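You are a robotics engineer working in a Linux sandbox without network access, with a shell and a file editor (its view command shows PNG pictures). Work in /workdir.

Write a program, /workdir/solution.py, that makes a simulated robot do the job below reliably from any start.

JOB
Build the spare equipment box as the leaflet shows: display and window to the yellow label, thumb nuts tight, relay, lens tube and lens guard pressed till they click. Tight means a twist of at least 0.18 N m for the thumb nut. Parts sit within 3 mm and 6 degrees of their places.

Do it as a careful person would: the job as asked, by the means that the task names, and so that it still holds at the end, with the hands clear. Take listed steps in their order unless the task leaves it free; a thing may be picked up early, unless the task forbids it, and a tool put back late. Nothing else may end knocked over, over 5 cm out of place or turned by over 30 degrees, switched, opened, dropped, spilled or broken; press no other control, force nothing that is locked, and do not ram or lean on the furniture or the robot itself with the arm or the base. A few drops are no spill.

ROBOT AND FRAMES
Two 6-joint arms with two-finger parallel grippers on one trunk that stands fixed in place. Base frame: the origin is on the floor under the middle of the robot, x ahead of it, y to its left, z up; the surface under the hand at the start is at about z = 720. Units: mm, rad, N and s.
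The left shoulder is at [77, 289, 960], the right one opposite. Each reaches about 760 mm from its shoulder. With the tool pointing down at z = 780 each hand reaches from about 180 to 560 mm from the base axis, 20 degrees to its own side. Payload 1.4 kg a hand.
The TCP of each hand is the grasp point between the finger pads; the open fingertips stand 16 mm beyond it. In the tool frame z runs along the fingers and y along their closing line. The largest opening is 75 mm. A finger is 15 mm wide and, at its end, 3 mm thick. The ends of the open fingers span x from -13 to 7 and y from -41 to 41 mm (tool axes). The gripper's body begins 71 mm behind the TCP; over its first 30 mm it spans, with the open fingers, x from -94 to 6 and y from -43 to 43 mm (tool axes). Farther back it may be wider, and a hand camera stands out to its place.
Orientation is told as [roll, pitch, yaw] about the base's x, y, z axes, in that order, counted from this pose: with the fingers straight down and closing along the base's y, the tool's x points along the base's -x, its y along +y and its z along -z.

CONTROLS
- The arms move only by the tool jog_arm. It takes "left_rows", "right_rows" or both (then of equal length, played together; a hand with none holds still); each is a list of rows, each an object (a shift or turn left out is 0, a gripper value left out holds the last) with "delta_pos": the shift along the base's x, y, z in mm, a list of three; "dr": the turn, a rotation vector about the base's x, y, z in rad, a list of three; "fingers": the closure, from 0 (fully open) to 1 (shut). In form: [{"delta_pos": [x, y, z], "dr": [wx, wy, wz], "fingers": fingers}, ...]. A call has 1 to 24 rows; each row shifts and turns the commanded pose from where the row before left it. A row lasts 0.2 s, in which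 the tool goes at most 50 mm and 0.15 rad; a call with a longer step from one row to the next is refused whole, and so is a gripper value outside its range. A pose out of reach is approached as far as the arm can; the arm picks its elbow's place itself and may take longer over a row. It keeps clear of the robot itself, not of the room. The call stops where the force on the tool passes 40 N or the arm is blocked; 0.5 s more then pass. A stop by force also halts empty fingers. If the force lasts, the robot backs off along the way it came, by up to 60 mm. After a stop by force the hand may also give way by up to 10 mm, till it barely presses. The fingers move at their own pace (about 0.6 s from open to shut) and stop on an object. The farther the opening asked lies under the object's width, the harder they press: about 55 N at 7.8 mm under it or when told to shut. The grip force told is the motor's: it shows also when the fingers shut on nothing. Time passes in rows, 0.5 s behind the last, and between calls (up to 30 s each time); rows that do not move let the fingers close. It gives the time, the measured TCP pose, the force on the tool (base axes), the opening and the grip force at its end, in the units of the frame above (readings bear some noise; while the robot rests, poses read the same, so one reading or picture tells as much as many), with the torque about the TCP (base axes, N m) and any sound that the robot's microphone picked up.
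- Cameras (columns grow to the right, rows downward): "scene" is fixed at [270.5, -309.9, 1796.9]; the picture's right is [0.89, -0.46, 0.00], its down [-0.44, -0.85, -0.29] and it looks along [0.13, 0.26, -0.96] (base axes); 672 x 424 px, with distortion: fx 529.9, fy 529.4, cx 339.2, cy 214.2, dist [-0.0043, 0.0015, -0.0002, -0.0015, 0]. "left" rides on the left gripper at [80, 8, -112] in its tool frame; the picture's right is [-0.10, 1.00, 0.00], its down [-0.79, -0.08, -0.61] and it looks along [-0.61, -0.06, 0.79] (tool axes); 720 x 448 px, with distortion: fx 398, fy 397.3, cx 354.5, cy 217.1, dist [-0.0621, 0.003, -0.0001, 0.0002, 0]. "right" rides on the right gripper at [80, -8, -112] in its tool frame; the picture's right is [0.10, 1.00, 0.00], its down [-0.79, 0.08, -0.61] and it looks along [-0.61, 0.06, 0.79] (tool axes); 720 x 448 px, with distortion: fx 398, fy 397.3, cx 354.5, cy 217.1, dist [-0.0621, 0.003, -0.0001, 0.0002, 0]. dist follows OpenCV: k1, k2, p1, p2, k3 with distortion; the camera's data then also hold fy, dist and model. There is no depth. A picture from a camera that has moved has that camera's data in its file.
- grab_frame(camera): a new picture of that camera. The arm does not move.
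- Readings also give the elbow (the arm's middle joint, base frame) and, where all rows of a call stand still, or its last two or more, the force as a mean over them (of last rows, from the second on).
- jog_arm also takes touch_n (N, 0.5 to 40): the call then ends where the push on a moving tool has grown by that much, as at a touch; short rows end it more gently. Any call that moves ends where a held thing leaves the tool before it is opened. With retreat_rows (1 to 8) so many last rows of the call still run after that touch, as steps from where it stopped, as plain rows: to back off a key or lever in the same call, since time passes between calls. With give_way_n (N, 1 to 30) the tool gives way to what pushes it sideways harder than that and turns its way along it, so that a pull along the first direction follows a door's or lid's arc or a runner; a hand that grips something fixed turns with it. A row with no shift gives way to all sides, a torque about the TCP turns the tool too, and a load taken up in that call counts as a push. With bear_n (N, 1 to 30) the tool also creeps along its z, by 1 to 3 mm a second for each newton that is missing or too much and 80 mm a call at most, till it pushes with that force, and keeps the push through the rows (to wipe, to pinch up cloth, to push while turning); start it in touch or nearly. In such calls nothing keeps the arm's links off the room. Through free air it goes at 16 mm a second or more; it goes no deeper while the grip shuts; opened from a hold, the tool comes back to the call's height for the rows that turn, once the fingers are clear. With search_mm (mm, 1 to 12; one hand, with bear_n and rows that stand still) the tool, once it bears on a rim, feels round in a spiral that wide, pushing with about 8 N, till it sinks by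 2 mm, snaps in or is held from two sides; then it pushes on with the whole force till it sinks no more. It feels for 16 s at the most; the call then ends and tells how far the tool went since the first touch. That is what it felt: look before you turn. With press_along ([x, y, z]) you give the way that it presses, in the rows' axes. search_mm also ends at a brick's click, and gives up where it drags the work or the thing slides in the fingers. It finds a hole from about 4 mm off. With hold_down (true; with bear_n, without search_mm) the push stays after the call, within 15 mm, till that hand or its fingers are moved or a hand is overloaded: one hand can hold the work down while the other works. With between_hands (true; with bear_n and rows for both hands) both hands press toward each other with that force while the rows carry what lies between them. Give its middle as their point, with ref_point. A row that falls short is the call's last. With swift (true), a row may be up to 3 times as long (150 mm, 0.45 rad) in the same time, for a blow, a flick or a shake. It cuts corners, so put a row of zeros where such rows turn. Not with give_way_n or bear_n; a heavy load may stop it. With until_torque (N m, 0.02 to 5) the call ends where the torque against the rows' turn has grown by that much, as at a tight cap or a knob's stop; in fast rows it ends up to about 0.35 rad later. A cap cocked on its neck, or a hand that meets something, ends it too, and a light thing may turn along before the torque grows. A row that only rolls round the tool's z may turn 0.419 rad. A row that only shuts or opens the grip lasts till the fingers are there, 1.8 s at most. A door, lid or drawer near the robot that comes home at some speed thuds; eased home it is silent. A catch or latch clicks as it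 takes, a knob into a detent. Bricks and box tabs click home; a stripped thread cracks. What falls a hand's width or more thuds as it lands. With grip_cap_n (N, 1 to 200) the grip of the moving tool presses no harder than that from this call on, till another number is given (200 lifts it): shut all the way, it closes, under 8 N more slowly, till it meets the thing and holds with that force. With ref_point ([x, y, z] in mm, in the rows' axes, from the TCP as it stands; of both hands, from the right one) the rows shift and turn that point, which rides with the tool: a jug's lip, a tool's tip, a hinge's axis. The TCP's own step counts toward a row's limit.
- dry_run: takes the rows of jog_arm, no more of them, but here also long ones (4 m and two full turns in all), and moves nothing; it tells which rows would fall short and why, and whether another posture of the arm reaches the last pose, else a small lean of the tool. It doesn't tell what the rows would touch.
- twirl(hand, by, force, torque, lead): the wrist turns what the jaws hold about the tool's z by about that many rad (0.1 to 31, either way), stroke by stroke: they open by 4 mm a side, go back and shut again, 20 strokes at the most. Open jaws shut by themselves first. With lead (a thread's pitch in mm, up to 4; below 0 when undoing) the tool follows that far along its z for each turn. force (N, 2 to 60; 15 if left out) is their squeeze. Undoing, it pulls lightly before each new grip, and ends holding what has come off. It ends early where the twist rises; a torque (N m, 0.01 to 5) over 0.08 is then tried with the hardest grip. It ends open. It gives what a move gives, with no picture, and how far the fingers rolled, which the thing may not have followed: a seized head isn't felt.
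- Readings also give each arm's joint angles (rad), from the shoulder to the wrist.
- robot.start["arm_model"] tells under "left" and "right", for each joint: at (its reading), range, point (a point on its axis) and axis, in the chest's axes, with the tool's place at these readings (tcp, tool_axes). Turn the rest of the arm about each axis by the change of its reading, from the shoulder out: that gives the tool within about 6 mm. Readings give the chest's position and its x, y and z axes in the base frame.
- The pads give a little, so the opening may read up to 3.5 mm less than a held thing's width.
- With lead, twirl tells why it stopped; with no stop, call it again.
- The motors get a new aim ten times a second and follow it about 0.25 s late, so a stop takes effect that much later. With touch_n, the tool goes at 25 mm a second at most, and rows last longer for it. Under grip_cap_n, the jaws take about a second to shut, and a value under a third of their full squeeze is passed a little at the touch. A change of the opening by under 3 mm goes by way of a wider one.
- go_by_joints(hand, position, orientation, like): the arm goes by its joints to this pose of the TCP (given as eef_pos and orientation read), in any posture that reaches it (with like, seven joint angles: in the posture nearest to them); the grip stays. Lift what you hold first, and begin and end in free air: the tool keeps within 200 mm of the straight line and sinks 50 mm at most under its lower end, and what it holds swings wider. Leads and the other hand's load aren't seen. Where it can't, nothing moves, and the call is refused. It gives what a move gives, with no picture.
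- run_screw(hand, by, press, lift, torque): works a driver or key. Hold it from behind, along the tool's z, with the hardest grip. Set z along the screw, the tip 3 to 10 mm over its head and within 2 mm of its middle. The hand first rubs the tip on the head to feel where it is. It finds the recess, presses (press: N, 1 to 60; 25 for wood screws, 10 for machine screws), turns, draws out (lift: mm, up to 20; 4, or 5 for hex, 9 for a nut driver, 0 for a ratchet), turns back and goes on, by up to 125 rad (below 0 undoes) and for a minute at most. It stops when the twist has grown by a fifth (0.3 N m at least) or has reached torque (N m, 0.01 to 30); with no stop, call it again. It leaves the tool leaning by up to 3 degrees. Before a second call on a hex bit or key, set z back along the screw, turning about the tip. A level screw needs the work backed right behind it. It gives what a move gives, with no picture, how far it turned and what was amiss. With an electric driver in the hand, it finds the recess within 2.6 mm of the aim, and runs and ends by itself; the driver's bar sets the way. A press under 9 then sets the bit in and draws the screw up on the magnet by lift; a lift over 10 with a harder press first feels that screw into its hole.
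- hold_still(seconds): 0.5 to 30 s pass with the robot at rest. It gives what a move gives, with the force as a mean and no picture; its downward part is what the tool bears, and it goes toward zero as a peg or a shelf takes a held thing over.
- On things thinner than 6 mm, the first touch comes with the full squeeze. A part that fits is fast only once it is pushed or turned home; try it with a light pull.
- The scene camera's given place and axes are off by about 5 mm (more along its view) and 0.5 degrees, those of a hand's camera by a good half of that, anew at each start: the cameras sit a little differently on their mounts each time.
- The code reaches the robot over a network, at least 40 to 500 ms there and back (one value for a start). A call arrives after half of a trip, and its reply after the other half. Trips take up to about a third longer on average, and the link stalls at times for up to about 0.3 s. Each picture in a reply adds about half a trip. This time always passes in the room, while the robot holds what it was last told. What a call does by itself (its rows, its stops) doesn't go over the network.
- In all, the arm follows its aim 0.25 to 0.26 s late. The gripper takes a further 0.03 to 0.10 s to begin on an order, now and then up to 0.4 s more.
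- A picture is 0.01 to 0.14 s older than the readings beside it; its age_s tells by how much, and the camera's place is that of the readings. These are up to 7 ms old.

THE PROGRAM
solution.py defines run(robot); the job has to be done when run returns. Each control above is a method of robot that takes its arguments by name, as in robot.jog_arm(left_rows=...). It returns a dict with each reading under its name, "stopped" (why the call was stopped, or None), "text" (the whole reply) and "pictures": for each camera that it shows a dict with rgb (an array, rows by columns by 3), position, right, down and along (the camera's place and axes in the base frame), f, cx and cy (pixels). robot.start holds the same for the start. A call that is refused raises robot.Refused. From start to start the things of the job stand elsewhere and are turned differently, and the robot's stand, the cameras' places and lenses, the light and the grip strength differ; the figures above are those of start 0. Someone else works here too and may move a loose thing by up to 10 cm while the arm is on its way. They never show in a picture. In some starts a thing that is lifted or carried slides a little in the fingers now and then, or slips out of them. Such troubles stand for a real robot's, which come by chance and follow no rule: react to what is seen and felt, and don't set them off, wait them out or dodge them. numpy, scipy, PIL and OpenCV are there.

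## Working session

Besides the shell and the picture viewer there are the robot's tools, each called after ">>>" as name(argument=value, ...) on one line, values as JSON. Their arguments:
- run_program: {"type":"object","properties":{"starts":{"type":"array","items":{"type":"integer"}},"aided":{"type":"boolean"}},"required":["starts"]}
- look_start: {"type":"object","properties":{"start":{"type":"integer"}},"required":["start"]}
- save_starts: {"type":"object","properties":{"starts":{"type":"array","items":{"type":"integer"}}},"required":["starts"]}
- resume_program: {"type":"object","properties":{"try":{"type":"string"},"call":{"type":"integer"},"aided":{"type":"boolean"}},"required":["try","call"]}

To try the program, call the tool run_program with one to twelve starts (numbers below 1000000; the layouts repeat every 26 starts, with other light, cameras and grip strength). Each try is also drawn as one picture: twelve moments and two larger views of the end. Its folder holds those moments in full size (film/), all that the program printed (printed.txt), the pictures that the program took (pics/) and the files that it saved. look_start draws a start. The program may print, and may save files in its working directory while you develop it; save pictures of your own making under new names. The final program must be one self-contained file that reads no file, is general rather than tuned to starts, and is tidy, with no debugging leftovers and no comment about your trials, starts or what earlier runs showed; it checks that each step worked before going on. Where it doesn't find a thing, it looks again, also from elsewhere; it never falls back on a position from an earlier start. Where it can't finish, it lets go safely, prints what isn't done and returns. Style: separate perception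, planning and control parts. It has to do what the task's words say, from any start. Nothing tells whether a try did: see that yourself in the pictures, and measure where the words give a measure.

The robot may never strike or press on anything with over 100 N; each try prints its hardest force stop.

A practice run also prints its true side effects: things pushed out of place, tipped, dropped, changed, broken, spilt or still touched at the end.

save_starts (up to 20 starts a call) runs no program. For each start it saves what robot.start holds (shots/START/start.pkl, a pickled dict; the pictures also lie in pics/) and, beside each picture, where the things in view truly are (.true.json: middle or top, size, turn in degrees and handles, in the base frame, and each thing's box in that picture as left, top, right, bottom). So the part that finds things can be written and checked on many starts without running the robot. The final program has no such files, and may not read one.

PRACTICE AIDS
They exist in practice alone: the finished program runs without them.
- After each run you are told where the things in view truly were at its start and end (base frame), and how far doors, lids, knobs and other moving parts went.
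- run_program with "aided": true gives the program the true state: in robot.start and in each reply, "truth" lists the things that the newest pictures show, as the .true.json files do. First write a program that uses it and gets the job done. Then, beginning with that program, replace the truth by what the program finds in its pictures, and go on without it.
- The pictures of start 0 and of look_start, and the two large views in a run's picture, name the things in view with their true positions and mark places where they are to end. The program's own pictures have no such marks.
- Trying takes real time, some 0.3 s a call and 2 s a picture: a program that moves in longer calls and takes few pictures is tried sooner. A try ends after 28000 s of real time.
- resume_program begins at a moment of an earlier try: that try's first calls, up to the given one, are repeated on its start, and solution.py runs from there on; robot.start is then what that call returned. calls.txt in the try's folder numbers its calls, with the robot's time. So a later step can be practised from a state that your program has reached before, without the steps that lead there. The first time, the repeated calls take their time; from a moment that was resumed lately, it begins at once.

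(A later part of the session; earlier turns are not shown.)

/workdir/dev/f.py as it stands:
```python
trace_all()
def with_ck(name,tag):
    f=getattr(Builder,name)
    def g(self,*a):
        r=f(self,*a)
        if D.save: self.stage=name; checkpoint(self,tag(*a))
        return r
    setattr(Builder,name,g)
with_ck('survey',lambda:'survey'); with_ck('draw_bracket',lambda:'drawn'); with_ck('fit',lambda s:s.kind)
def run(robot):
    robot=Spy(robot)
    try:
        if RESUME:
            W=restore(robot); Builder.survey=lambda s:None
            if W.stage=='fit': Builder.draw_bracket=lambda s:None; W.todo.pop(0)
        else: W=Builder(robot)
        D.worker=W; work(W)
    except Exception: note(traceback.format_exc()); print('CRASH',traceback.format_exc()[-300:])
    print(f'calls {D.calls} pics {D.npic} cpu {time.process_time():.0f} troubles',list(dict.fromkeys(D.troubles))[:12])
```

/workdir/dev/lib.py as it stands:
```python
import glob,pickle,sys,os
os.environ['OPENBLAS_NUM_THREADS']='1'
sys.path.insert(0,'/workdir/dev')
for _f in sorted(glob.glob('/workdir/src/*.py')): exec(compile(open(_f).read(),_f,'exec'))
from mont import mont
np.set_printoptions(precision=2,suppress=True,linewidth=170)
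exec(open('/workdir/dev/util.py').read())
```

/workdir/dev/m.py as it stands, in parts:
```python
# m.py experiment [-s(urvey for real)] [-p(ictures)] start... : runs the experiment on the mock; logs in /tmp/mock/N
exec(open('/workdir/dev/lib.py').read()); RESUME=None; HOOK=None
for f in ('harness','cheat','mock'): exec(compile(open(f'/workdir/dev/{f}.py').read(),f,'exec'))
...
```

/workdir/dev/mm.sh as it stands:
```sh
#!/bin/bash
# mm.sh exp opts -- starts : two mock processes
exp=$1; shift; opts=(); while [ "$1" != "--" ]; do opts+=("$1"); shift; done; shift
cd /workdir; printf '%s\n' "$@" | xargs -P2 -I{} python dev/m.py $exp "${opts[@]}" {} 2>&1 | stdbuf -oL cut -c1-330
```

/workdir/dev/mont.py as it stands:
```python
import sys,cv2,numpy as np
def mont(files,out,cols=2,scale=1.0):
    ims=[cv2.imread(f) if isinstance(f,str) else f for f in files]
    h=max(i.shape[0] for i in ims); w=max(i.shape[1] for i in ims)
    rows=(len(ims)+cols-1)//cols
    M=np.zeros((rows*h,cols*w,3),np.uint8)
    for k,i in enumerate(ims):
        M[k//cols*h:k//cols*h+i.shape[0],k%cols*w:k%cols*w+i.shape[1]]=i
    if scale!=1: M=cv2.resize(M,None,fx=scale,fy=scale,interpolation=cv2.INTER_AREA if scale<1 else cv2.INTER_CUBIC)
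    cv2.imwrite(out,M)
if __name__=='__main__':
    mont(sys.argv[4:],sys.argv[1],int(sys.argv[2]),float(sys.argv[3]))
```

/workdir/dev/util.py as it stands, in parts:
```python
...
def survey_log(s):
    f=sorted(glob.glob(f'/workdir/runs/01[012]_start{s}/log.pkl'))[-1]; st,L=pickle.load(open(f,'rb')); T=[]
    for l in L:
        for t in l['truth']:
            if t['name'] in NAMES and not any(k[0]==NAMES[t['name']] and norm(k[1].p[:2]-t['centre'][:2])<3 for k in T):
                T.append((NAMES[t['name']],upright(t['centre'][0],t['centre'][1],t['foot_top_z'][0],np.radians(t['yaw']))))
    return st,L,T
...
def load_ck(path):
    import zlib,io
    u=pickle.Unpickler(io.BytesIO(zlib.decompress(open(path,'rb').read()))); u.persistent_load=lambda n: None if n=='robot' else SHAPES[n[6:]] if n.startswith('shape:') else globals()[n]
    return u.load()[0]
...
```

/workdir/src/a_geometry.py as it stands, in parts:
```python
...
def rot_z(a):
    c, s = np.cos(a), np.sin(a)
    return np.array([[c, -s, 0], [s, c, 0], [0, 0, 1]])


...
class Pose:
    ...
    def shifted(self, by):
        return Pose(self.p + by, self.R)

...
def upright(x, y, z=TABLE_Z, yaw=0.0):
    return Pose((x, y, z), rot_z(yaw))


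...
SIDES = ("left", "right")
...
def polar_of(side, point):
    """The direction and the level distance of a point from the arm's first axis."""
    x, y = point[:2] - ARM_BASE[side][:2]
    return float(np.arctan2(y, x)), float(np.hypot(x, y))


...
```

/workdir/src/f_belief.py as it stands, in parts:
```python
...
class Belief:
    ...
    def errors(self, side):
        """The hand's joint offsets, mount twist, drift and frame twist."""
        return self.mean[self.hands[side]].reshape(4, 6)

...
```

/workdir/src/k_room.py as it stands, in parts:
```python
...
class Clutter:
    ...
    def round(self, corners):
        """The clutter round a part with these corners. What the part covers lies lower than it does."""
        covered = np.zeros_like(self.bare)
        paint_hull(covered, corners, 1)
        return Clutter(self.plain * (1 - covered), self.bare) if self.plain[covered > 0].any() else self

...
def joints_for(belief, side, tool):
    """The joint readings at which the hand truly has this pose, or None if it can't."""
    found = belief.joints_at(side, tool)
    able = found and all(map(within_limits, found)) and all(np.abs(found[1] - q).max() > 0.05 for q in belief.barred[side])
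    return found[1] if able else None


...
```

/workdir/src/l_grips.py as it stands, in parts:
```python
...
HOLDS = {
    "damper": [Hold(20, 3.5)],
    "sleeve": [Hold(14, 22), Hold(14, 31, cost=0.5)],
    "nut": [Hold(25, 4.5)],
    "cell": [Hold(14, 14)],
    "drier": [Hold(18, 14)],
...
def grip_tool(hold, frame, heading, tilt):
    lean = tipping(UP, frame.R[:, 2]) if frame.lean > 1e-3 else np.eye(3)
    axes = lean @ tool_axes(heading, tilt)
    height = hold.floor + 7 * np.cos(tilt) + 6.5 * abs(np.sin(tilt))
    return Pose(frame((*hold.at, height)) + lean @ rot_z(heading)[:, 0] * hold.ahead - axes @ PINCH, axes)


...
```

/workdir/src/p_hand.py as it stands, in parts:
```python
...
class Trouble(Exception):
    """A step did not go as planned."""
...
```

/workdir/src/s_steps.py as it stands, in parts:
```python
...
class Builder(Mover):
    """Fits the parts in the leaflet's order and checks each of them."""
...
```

```bash
cd /workdir; cat > /tmp/t7.py <<'E'
exec(open('/workdir/dev/lib.py').read())
out=[]
for d in sorted(glob.glob('/workdir/runs/03[034]_*')):
    fs=sorted(glob.glob(d+'/ck/*'))
    if not fs: continue
    try: W=load_ck(fs[-1])
    except Exception as e: print(d,e); continue
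    B=W.belief; B.barred={s:[] for s in SIDES}
    for side,y in (('left',160),('right',-160)):
        pose=upright(789,y,720); b=polar_of(side,pose.p)[0]; br=rot_z(b)[:,0]
        tool=grip_tool(replace(HOLDS['sleeve'][0],floor=40.5,ahead=-2),pose,b,np.radians(67))
        s=next(d for d in np.arange(-30,60,0.5) if joints_for(B,side,tool.shifted(-d*br)) is not None)
        out.append((s,round(np.degrees(B.errors(side)[0][3]),1)))
print(sorted((float(a),float(b)) for a,b in out))
E
python /tmp/t7.py; python - <<'E'
import json,glob
import numpy as np
# farthest parts in every layout (from survey truth)
exec(open('/workdir/dev/lib.py').read())
for s in range(26,52):
    try: st,L,T=survey_log(s)
    except Exception as e: continue
    far=sorted(((round(min(polar_of(d,p.p)[1] for d in SIDES)),k) for k,p in T),reverse=True)[:3]
    print(s%26,far)
E
```

```text
[(-26.0, 4.2), (-24.5, 3.6), (-18.5, 2.4), (-15.5, 2.6), (-15.0, 1.6), (-14.5, 1.2), (-14.5, 1.3), (-14.5, 1.3), (-13.0, 1.2), (-12.0, 0.7), (-12.0, 0.9), (-11.5, 0.8), (-10.5, 0.4), (-10.5, 0.5), (-10.5, 0.7), (-10.0, -0.0), (-10.0, 0.5), (-9.5, 0.5), (-8.5, -0.0), (-8.0, -0.4), (-8.0, -0.3), (-8.0, -0.2), (-7.5, -0.9), (-7.5, -0.2), (-7.0, -0.5), (-6.5, 0.8), (-6.0, -0.2), (-5.5, -1.1), (-5.5, -0.3), (-5.5, -0.0), (-5.5, 0.1), (-3.5, -1.4), (-3.5, -0.8), (-3.5, -0.7), (-3.0, -1.6), (-3.0, -1.5), (-3.0, -0.4), (-2.5, -1.7), (-2.0, -1.5), (-1.0, -1.8), (-1.0, -1.7), (-1.0, -0.8), (-0.5, -1.7), (-0.5, -1.2), (1.5, -2.1), (1.5, -2.0), (4.0, -2.8), (5.0, -3.3), (5.0, -3.2), (5.0, -3.0), (6.5, -3.3), (8.0, -4.0), (12.0, -5.3), (21.0, -7.6)]
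0 [(666, 'damper'), (639, 'sleeve'), (618, 'damper')]
1 [(680, 'sleeve'), (650, 'sleeve'), (604, 'sleeve')]
2 [(609, 'sleeve'), (607, 'bracket'), (540, 'gauge')]
3 [(637, 'sleeve'), (637, 'plate'), (614, 'hood')]
4 [(659, 'sleeve'), (654, 'damper'), (637, 'hood')]
5 [(652, 'sleeve'), (615, 'cell'), (596, 'plate')]
6 [(642, 'damper'), (580, 'damper'), (570, 'plate')]
7 [(686, 'drier'), (679, 'hood'), (666, 'plate')]
8 [(630, 'nut'), (618, 'damper'), (604, 'hood')]
9 [(742, 'sleeve'), (675, 'cell'), (659, 'plate')]
10 [(668, 'nut'), (651, 'sleeve'), (633, 'damper')]
11 [(673, 'sleeve'), (654, 'sleeve'), (603, 'gauge')]
12 [(636, 'hood'), (633, 'plate'), (619, 'bracket')]
13 [(708, 'sleeve'), (708, 'sleeve'), (702, 'gauge')]
14 [(646, 'damper'), (643, 'gauge'), (632, 'sleeve')]
15 [(694, 'hood'), (663, 'damper'), (596, 'plate')]
16 [(567, 'bracket'), (564, 'plate'), (525, 'damper')]
17 [(644, 'damper'), (636, 'plate'), (596, 'bracket')]
18 [(698, 'drier'), (661, 'tube'), (646, 'sleeve')]
19 [(691, 'damper'), (640, 'plate'), (569, 'bracket')]
20 [(616, 'sleeve'), (566, 'damper'), (553, 'nut')]
21 [(625, 'hood'), (607, 'plate'), (596, 'damper')]
22 [(649, 'nut'), (638, 'drier'), (612, 'sleeve')]
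23 [(652, 'bracket'), (607, 'plate'), (588, 'hood')]
24 [(665, 'nut'), (617, 'hood'), (613, 'damper')]
25 [(708, 'drier'), (693, 'sleeve'), (666, 'tube')]
```

```bash
cd /workdir; cat > dev/h.py <<'E'
# mock: only up to the gauge
exec(open('/workdir/dev/f.py').read())
_fit=Builder.fit
def _short_fit(self,seat):
    if seat.kind=='relay': raise Trouble('done')
    return _fit(self,seat)
Builder.fit=_short_fit
E
(dev/mm.sh dev/h.py -b -1 -- $(seq 130 155) > /tmp/h.out 2>&1 &) ; for r in 137:683:700 120:322:345 120:360:385 121:250:270 122:286:300 113:274:290; do IFS=: read s a b <<< $r; echo "== $s"; awk -F'[][ ]' -v A=$a -v B=$b '$2>=A && $2<=B' runs/034_start$s/log.txt | grep -v "park \|~ jog" | cut -c1-210; done
```

```text
== 137
[683 1136s]     look nut#19:0.48/77[-0.3  0.5] nut#16:0.74/71[90.2 15.3] nut#18:0.68/73[  13.7 -113.1] bracket#0:0.92/8[-0.2 -0.6] | low:  tool [ 484.  -237.9  754.1]
[685 1138s]     look nut#19:0.51/79[-0.3  0.5] nut#16:0.66/51[90.2 15.3] nut#18:0.66/74[  13.7 -113.1] | low:  tool [ 484.6 -238.4  741.7]
[687 1139s]     look nut#19:0.61/47[ 0.2 -0.5] nut#16:0.67/42[90.2 14.3] nut#18:0.63/74[  13.7 -114.1] | low:  tool [ 484.2 -238.5  739.6]
[689 1142s]  TROUBLE the nut slipped from the fingers
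[689 1142s] fit Seat(nut (-58.0, 40.0, 88.5))
[689 1142s]  seek nut#19
[691 1144s]     look nut#17:0.84/11[-0.4 -0. ] nut#18:0.76/51[  13.7 -112.1] damper#2:0.87/5[-1.2 -0.6] nut#16:0.79/10[90.2 16.3] | low:  tool [ 433.4 -239.7  909.9]
[693 1147s]     look nut#17:0.66/37[-0.4 -0. ] nut#18:0.24/3[  13.7 -112.1] nut#16:0.85/50[90.2 16.3] damper#3:0.89/10[-0.3 -0. ] | low:  tool [ 451.7 -274.6  912.6]
[695 1156s]     look nut#17:0.84/52[-0.4 -0.1] nut#16:0.79/50[90.2 16.3] nut#18:0.76/48[  13.7 -112.1] | low:  tool [ 454.1 -200.7  912.6]
[699 1175s]     look hood#15:0.86/13[-0.4 -0.3] bracket#0:0.51/4[-0.1 -0.7] nut#17:0.70/53[-0.4 -0. ] nut#16:0.69/49[90.2 16.3] | low:  tool [ 398.4 -142.9  873.8]
[699 1175s]   adopt nut#19 P([ 483.9 -239.8  720. ] y0) [pic pic pic pic]
[699 1175s]    face nut#19 [pic pic pic pic]
[699 1175s]  bring Seat(nut (-58.0, 40.0, 88.5))
[699 1175s]   -> M(nut#19 G(right w25 t0 h8 o45 c0.0 at[ 484. -240.  740.] ) -> P([360.2  23.9 808.5] y-65) h47)
[699 1175s]  pick nut#19 G(right w25 t0 h8 o45 c0.0 at[ 484. -240.  740.] )
== 120
[323 572s]     look plate#5:0.75/435[-0.  -0.3] nut#18:0.56/77[-0.2  0.1] hood#15:0.84/64[-0.2  0.4] | low:  tool [ 338.9 -224.8  754.5]
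[325 573s]     look plate#5:0.74/441[-0.  -0.3] nut#18:0.56/78[-0.2  0.1] sleeve#12:0.58/10[-0.4 -0.5] hood#15:0.88/52[-0.2  0.4] | low:  tool [ 339.3 -224.   743.6]
[327 575s]     look plate#5:0.75/440[-0.   0.1] nut#18:0.57/78[-0.2  0.1] sleeve#12:0.67/10[-0.4 -0.5] hood#15:0.87/47[-0.2  0.4] | low:  tool [ 339.1 -224.   743.1]
[329 578s]  TROUBLE the plate slipped from the fingers
[329 578s] fit Seat(plate (0.0, 0.0, 35.0))
[329 578s]  seek plate#5
[331 582s]     look damper#1:0.89/42[-0.5 -0.3] cell#8:0.84/51[-0.1  0.2] nut#17:0.80/50[-0.4 -0.1] damper#4:0.79/38[-0.7  0.5] | low:  tool [ 280.9 -217.3  911.7]
[333 586s]     look nut#18:0.80/50[-0.2  0.1] cell#8:0.85/49[-0.1  0.2] nut#16:0.75/47[69.3 23.1] bracket#0:0.93/33[-0.4 -0.4] | low:  tool [ 305.6 -250.1  911.9]
[333 586s]   adopt plate#5 P([ 325.3 -231.4  720. ] y111) [pic pic]
[333 586s]    face plate#5 [pic pic]
[333 586s]  bring Seat(plate (0.0, 0.0, 35.0))
[333 586s]   -> M(plate#5 G(right w46.7 t0 h291 o67 c0.5 at[ 350. -222.  742.] ) -> P([341.6 -20.4 755. ] y125) h305)
[333 586s]  pick plate#5 G(right w46.7 t0 h291 o67 c0.5 at[ 350. -222.  742.] )
[336 602s]     look plate#5:0.76/418[ 0.3 -0.5] nut#18:0.56/73[-0.2  0.1] nut#16:0.74/56[69.3 23.1] nut#17:0.82/6[-0.3 -0.1] | low:  tool [ 350.4 -222.8  785.3]
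[338 604s]     look plate#5:0.75/435[ 0.3 -0.4] nut#18:0.55/77[-0.2  0.1] nut#16:0.68/10[69.3 23.1] hood#15:0.76/82[-0.2  0.4] | low:  tool [ 350.1 -222.9  755.2]
[340 606s]     look plate#5:0.74/441[ 0.3 -0.4] nut#18:0.54/79[-0.2  0.1] hood#15:0.87/54[-0.2  0.4] sleeve#12:0.82/3[-0.3 -0.4] | low:  tool [ 350.1 -222.8  743.1]
[342 607s]     look plate#5:0.75/437[-0.4 -0.3] nut#18:0.54/79[-0.2  0.1] hood#15:0.85/55[-0.2  0.4] sleeve#12:0.76/3[-0.4 -0.4] | low:  tool [ 349.8 -222.8  742.7]
[345 613s]    look tube#10:0.74/41 sleeve#13:0.58/69[-0.8  0. ] cell#8:0.77/49[-0.1  0.2] nut#17:0.73/39[-0.3 -0.1] | low:  tool [362.8  -7.7 865.7]
[345 613s]    held P([341.3 -22.  843. ] y125) true [342.0, -22.0] [842.0, 859.0] yaw 125.0 tilt 1 [([342.0, -20.0], 125.0)]
[345 613s]  enter right Seat(plate (0.0, 0.0, 35.0))
== 120
[360 636s]     look gauge#6:0.70/180[-0.1 -0.3] hood#15:0.67/170[-0.3  0.4] | low:  tool [ 493.6 -384.2  783.2]
[362 637s]     look gauge#6:0.62/200[-0.1 -0.3] hood#15:0.63/157[-0.3  0.4] | low:  tool [ 493.3 -383.5  754.2]
[364 639s]     look gauge#6:0.60/168[-0.9 -0.4] hood#15:0.62/165[-0.3  0.4] | low:  tool [ 493.  -383.7  754.4]
[366 643s]  TROUBLE the gauge slipped from the fingers
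[366 643s] fit Seat(gauge (0.0, -26.0, 4.4))
[366 643s]  seek gauge#6
[368 645s]     look nut#19:0.79/23[ 66.4 -10.8] hood#15:0.82/134[-0.3  0.4] nut#18:0.71/24[-0.2  0.1] nut#16:0.80/50[69.3 23.2] | low:  tool [ 446.3 -307.2  910.2]
[370 648s]     look hood#15:0.63/144[-0.2  0.4] nut#18:0.82/47[-0.2  0.1] nut#16:0.80/45[69.3 23.2] relay#7:0.72/48 | low:  tool [ 455.2 -347.7  912.3]
[370 648s]   adopt gauge#6 P([ 497.  -375.2  720. ] y168) [pic pic]
[370 648s]    face gauge#6 [pic pic]
[372 666s]       look nut#19:0.74/58[ 66.4 -10.8] gauge#6:0.79/136[ 0.2 -0.2] nut#17:0.83/54[-0.4  0. ] sleeve#12:0.80/36[-0.3 -0.2] | low:  tool [ 460.8 -454.1  881.6]
[375 674s]       look hood#15:0.69/160[-0.2  0.4] gauge#6:0.68/162[ 0.1 -0.2] nut#19:0.72/53[ 66.5 -10.8] nut#17:0.69/51[-0.4  0. ] | low:  tool [ 504.7 -292.   879.8]
[375 674s]  bring Seat(gauge (0.0, -26.0, 4.4))
[375 674s]   -> M(gauge#6 G(right w39.5 t0 h348 o60 c0.0 at[ 498. -375.  754.] ) -> P([363.5  -6.2 759.4] y125) h305)
[375 674s]  pick gauge#6 G(right w39.5 t0 h348 o60 c0.0 at[ 498. -375.  754.] )
[377 679s]     look gauge#6:0.77/162[ 0.  -0.1] hood#15:0.67/199[-0.2  0.4] | low:  tool [ 498.7 -374.8  813.2]
[379 680s]     look gauge#6:0.71/180[ 0.  -0.1] hood#15:0.67/166[-0.2  0.4] | low:  tool [ 497.8 -375.1  783. ]
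[381 682s]     look gauge#6:0.60/200[ 0.  -0.1] hood#15:0.65/159[-0.2  0.4] | low:  tool [ 498.2 -375.5  754.4]
[383 684s]     look gauge#6:0.58/166[-0.4  0. ] hood#15:0.66/170[-0.2  0.4] | low:  tool [ 497.4 -375.4  753.6]
== 121
[250 412s] fit Seat(damper (58.0, -40.0, 20.0))
[250 412s]  bring Seat(damper (58.0, -40.0, 20.0))
[250 412s]   pick damper#3 G(left w20 t41 h-10 o40 c2.3 at[688. 189. 740.] )
[254 423s]      look damper#3:0.06/80[-32.9  25.8] plate#5:0.72/342[-1.2 -0.3] | low:  tool [688.2 188.  786.9]
[255 423s]      look damper#3:0.02/80[-48.9  38.8] plate#5:0.72/339[-1.2 -0.3] | low:  tool [688.4 187.9 787. ]
[255 423s]    TROUBLE the damper is not where it was
[255 423s] fit Seat(damper (58.0, -40.0, 20.0))
[255 423s]  seek damper#3
[257 426s]     look plate#5:0.73/471[-1.2 -0.3] drier#9:0.61/15[-0.1 -0.4] | low:  tool [576.1 201.6 880.4]
[257 426s]   search_table
[259 431s]      look sleeve#14:0.52/36[-0.6 -0.7] | low:  tool [231.3 495.1 970.8]
[261 433s]      look sleeve#14:0.63/55[-0.6 -0.7] plate#5:0.80/106[-1.2 -0.3] | low:  tool [258.4 414.8 979.3]
[263 436s]      look sleeve#14:0.70/57[-0.6 -0.7] tube#10:0.81/43 sleeve#12:0.63/51[-0.7 -0.5] sleeve#13:0.59/51[-0.2 -0.2] | low:  tool [273.6 336.4 951.2]
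[265 438s]      look sleeve#14:0.77/57[-0.6 -0.7] tube#10:0.79/43 sleeve#12:0.60/53[-0.7 -0.5] sleeve#13:0.61/51[-0.2 -0.2] | low:  tool [280.2 234.7 979.1]
[267 441s]      look sleeve#14:0.62/57[-0.7 -0.7] tube#10:0.91/4 nut#19:0.72/39[-1.2 -0.3] nut#18:0.70/43[-36.6 -71.7] | low:  tool [234.8 171.8 951.3]
[269 443s]      look nut#19:0.70/44[-1.2 -0.3] sleeve#12:0.61/53[-0.7 -0.5] nut#18:0.83/3[-0.6  0.3] tube#10:0.81/43 | low:  tool [163.9  96.3 980.2]
== 122
[286 599s] fit Seat(plate (0.0, 0.0, 35.0))
[286 599s]  bring Seat(plate (0.0, 0.0, 35.0))
[286 599s]   clear_away nut#16 [..] [plate#5]
[286 599s]    pick nut#16 G(right w25 t0 h23 o45 c0.0 at[ 351. -176.  740.] )
[289 613s]       look nut#16:0.03/73[25. 74.] nut#18:0.57/33[-0.7 -0.7] gauge#6:0.57/46[-0.8 -1.3] damper#4:0.85/59[ 0.8 -0.6] | low:  tool [ 350.5 -176.3  784.3]
[290 613s]       look nut#16:0.03/73[25. 74.] nut#18:0.57/33[-0.7 -0.7] gauge#6:0.54/46[-0.8 -1.4] damper#4:0.84/59[ 0.8 -0.5] | low:  tool [ 350.4 -176.3  784.2]
[290 613s]     TROUBLE the nut is not where it was
[290 613s] fit Seat(plate (0.0, 0.0, 35.0))
[290 613s]  seek nut#16
[292 618s]     look nut#18:0.79/54[-0.7 -0.7] damper#4:0.77/43[ 0.7 -0.6] gauge#6:0.69/122[-0.7 -1.3] guard#20:0.82/53 | low:  tool [ 301.1 -190.5  912.5]
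[294 622s]     look nut#18:0.73/23[-0.7 -0.7] gauge#6:0.72/145[-0.7 -1.3] damper#4:0.90/14[ 0.8 -0.6] bracket#0:0.87/33[ 1.2 -0.5] | low:  tool [ 330.4 -217.7  912.7]
[294 622s]   adopt nut#16 P([ 404.  -238.5  720. ] y-0) [pic pic]
[294 622s]    face nut#16 [pic pic]
[294 622s]  bring Seat(plate (0.0, 0.0, 35.0))
[294 622s]   clear_away gauge#6 [..] [plate#5]
[294 622s]    pick gauge#6 G(right w39.5 t0 h87 o60 c0.5 at[ 470. -194.  754.] )
[296 631s]       look gauge#6:0.63/168[-0.6 -1.4] nut#16:0.61/54[77.8 11.4] nut#18:0.72/45[-0.6 -0.7] damper#2:0.95/5[ 1.2 -0.6] | low:  tool [ 471.2 -193.   813.3]
[298 633s]       look gauge#6:0.53/187[-0.6 -1.4] nut#16:0.49/76[77.8 11.3] nut#18:0.74/32[-0.6 -0.7] relay#7:0.10/8 | low:  tool [ 470.  -194.2  780.5]
[300 635s]       look gauge#6:0.47/204[-0.6 -1.4] nut#16:0.53/78[77.8 11.2] damper#4:0.86/31[ 0.7 -0.7] relay#7:0.51/30 | low:  tool [ 470.7 -194.2  753.4]
== 113
[274 495s] fit Seat(damper (-58.0, -40.0, 20.0))
[274 495s]  bring Seat(damper (-58.0, -40.0, 20.0))
[274 495s]   -> M(damper#4 G(left w20 t0 h-29 o40 c0.0 at[314. 159. 740.] ) -> P([267.7 -11.7 740. ] y-82) h-56)
[274 495s]  pick damper#4 G(left w20 t0 h-29 o40 c0.0 at[314. 159. 740.] )
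[277 506s]     look damper#4:0.16/76[-3.2 -4.7] sleeve#13:0.76/56[-0.4  0.9] drier#9:0.65/67[0.3 0.6] sleeve#12:0.82/11[0.1 0.7] | low:  tool [315.3 157.7 784.9]
[278 506s]     look damper#4:0.03/76[-36.2 -71.7] sleeve#13:0.77/56[-0.4  0.9] drier#9:0.65/67[0.3 0.6] sleeve#12:0.81/11[0.1 0.7] | low:  tool [315.3 157.7 784.9]
[278 506s]   TROUBLE the damper is not where it was
[278 506s] fit Seat(damper (-58.0, -40.0, 20.0))
[278 506s]  seek damper#4
[280 509s]     look sleeve#13:0.71/59[-0.4  0.9] drier#9:0.67/14[0.3 0.6] damper#1:0.76/39[0.3 0.4] sleeve#12:0.69/19[0.1 0.7] | low:  tool [267.2 177.2 912.3]
[284 521s]     look drier#9:0.86/47[0.3 0.6] sleeve#13:0.93/59[-0.4  0.9] sleeve#12:0.85/57[0.1 0.7] sleeve#11:0.81/55[-0.5  0.8] | low:  tool [277.  108.8 910.3]
[284 521s]   adopt damper#4 P([349.7 231.7 720. ] y-0) [pic pic]
[284 521s]    face damper#4 [pic pic]
[284 521s]  bring Seat(damper (-58.0, -40.0, 20.0))
[284 521s]   -> M(damper#4 G(left w20 t0 h2 o40 c0.0 at[350. 232. 740.] ) -> P([267.7 -11.6 740. ] y-82) h-56)
[284 521s]  pick damper#4 G(left w20 t0 h2 o40 c0.0 at[350. 232. 740.] )
[288 536s]     look damper#4:0.74/76[-0.1  0.8] sleeve#13:0.69/68[-0.4  0.9] drier#9:0.68/65[0.3 0.6] sleeve#12:0.73/31[0.1 0.7] | low:  tool [350.8 232.  785.9]
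[290 538s]     look damper#4:0.74/83[-0.1  0.7] sleeve#13:0.49/32[-0.4  0.8] drier#9:0.70/73[0.3 0.6] sleeve#12:0.72/37[0.1 0.7] | low:  tool [350.4 231.7 755.2]
```

```bash
cd /workdir; sleep 200; cat /tmp/h.out | cut -c1-150; for n in $(seq 130 155); do [ -f /tmp/mock/$n/log.txt ] && { echo -n "$n: "; grep "pick plate" /tmp/mock/$n/log.txt | sed 's/.*G(//; s/ o.*c/ c/; s/at\[/[/' | tr '\n' ' '; echo; }; done
```

```text
131 built 6 t 331 cpu 24 [] Stopped: done.  calls 153 pics 86 cpu 25 troubles []
130 built 6 t 371 cpu 31 [] Stopped: done.  calls 176 pics 100 cpu 32 troubles []
132 built 6 t 358 cpu 30 [] Stopped: done.  calls 160 pics 86 cpu 30 troubles []
133 built 6 t 413 cpu 38 [] Stopped: done.  calls 200 pics 110 cpu 38 troubles []
135 built 6 t 423 cpu 37 [] Stopped: done.  calls 201 pics 110 cpu 38 troubles []
134 built 6 t 398 cpu 60 [] Stopped: done.  calls 194 pics 106 cpu 61 troubles []
136 built 6 t 410 cpu 36 [] Stopped: done.  calls 193 pics 104 cpu 37 troubles []
137 built 6 t 378 cpu 33 [] Stopped: done.  calls 183 pics 100 cpu 34 troubles []
138 built 6 t 378 cpu 30 [] Stopped: done.  calls 184 pics 104 cpu 31 troubles []
139 built 6 t 323 cpu 33 [] Stopped: done.  calls 165 pics 98 cpu 34 troubles []
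130: left w19.6 t46 h-51 c6.9 [674. 186. 743.] ) right w46.7 t0 h87 c0.3 [ 480. -138.  743.] ) 
131: left w46.7 t41 h-84 c5.1 [603. 216. 743.] ) right w46.7 t0 h-61 c0.4 [ 316. -213.  743.] ) 
132: left w46.7 t0 h86 c2.7 [569. 254. 742.] ) 
133: left w3.5 t35 h-7 c8.5 [669. 273. 744.] ) right w46.7 t0 h30 c0.0 [ 470. -106.  743.] ) 
134: left w19.6 t28 h-65 c4.9 [605. 141. 744.] ) left w46.7 t0 h105 c0.9 [387. 287. 743.] ) 
135: left w46.7 t28 h-52 c1.8 [605. 110. 744.] ) left w46.7 t0 h80 c0.2 [316. 456. 743.] ) 
136: left w46.7 t35 h-94 c4.3 [574. 129. 744.] ) left w46.7 t0 h60 c0.0 [313. 519. 743.] ) 
137: left w46.7 t46 h351 c2.5 [714. 225. 743.] ) left w46.7 t0 h106 c1.1 [496. 203. 743.] ) 
138: left w46.7 t20 h-22 c1.1 [588. 180. 744.] ) left w46.7 t0 h27 c0.0 [338. 414. 743.] ) 
139: right w3.5 t52 h31 c9.4 [630.  86. 742.] ) right w46.7 t0 h-101 c0.3 [ 360. -580.  743.] ) 
140: 
141: 
```

```bash
cd /workdir; sleep 240; cat /tmp/h.out | cut -c1-150 | tail -n +11; for n in $(seq 140 155); do [ -f /tmp/mock/$n/log.txt ] && { echo -n "$n: "; grep "pick plate" /tmp/mock/$n/log.txt | sed 's/.*G(//; s/ o.*c/ c/; s/at\[/[/' | tr '\n' ' '; echo; }; done
```

```text
140 built 6 t 384 cpu 26 [] Stopped: done.  calls 180 pics 98 cpu 26 troubles []
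141 built 6 t 408 cpu 28 [] Stopped: done.  calls 197 pics 110 cpu 28 troubles []
142 built 6 t 315 cpu 30 [] Stopped: done.  calls 156 pics 92 cpu 31 troubles []
143 built 6 t 378 cpu 32 [] Stopped: done.  calls 178 pics 98 cpu 32 troubles []
144 built 6 t 419 cpu 46 [] Stopped: done.  calls 198 pics 110 cpu 46 troubles []
145 built 6 t 380 cpu 43 [] Stopped: done.  calls 191 pics 106 cpu 44 troubles []
146 built 6 t 379 cpu 33 [] Stopped: done.  calls 185 pics 104 cpu 34 troubles []
147 built 6 t 451 cpu 55 [] Stopped: done.  calls 228 pics 130 cpu 55 troubles []
148 built 6 t 365 cpu 33 [] Stopped: done.  calls 171 pics 92 cpu 33 troubles []
149 built 6 t 398 cpu 34 [] Stopped: done.  calls 186 pics 100 cpu 34 troubles []
150 built 6 t 334 cpu 28 [] Stopped: done.  calls 164 pics 92 cpu 28 troubles []
151 built 6 t 406 cpu 27 [] Stopped: done.  calls 202 pics 116 cpu 27 troubles []
152 built 6 t 358 cpu 23 [] Stopped: done.  calls 161 pics 86 cpu 23 troubles []
154 built 6 t 324 cpu 24 [] Stopped: done.  calls 159 pics 92 cpu 24 troubles []
153 built 6 t 363 cpu 26 [] Stopped: done.  calls 174 pics 98 cpu 26 troubles []
155 built 6 t 355 cpu 21 [] Stopped: done.  calls 166 pics 92 cpu 21 troubles []
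140: left w46.7 t0 h-96 c2.3 [583. 227. 742.] ) 
141: left w46.7 t20 h-4 c1.1 [586. 190. 744.] ) right w46.7 t0 h114 c0.6 [ 385. -150.  743.] ) 
142: left w23.4 t52 h32 c7.2 [699. 207. 742.] ) left w46.7 t0 h72 c0.4 [374. 324. 743.] ) 
143: left w3.5 t20 h-6 c7.7 [607. 218. 744.] ) left w46.7 t0 h99 c0.7 [349. 349. 743.] ) 
144: left w23.4 t20 h41 c3.9 [568. 238. 744.] ) right w46.7 t0 h266 c1.1 [ 376. -166.  743.] ) 
145: right w46.7 t41 h53 c2.4 [582.  69. 743.] ) right w46.7 t0 h11 c0.0 [ 489. -188.  743.] ) 
146: left w46.7 t28 h334 c1.6 [624. 235. 744.] ) right w46.7 t0 h297 c0.5 [ 349. -213.  743.] ) 
147: left w3.5 t35 h-4 c8.6 [627. 116. 744.] ) right w46.7 t0 h160 c1.0 [323.  16. 743.] ) 
148: left w19.6 t0 h78 c2.7 [566. 209. 742.] ) left w46.7 t0 h43 c0.0 [344. 501. 743.] ) 
149: left w3.5 t35 h-7 c8.5 [650. 175. 744.] ) right w46.7 t0 h41 c0.0 [ 477. -180.  743.] ) 
150: left w46.7 t0 h85 c1.0 [539. 116. 742.] ) 
151: right w46.7 t46 h79 c3.2 [578.  31. 743.] ) right w46.7 t0 h14 c0.0 [ 488. -162.  743.] ) 
152: left w46.7 t28 h358 c1.6 [614. 183. 744.] ) left w46.7 t0 h160 c1.2 [298. 520. 743.] ) 
153: left w23.4 t46 h12 c4.9 [661. 165. 743.] ) left w46.7 t0 h-66 c0.5 [326. 389. 743.] ) 
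154: left w46.7 t20 h-8 c1.1 [615. 266. 744.] ) left w46.7 t0 h40 c0.1 [319. 393. 743.] ) 
155: left w23.4 t46 h32 c5.4 [656. 209. 743.] ) left w46.7 t0 h98 c0.4 [348. 480. 743.] ) 
```

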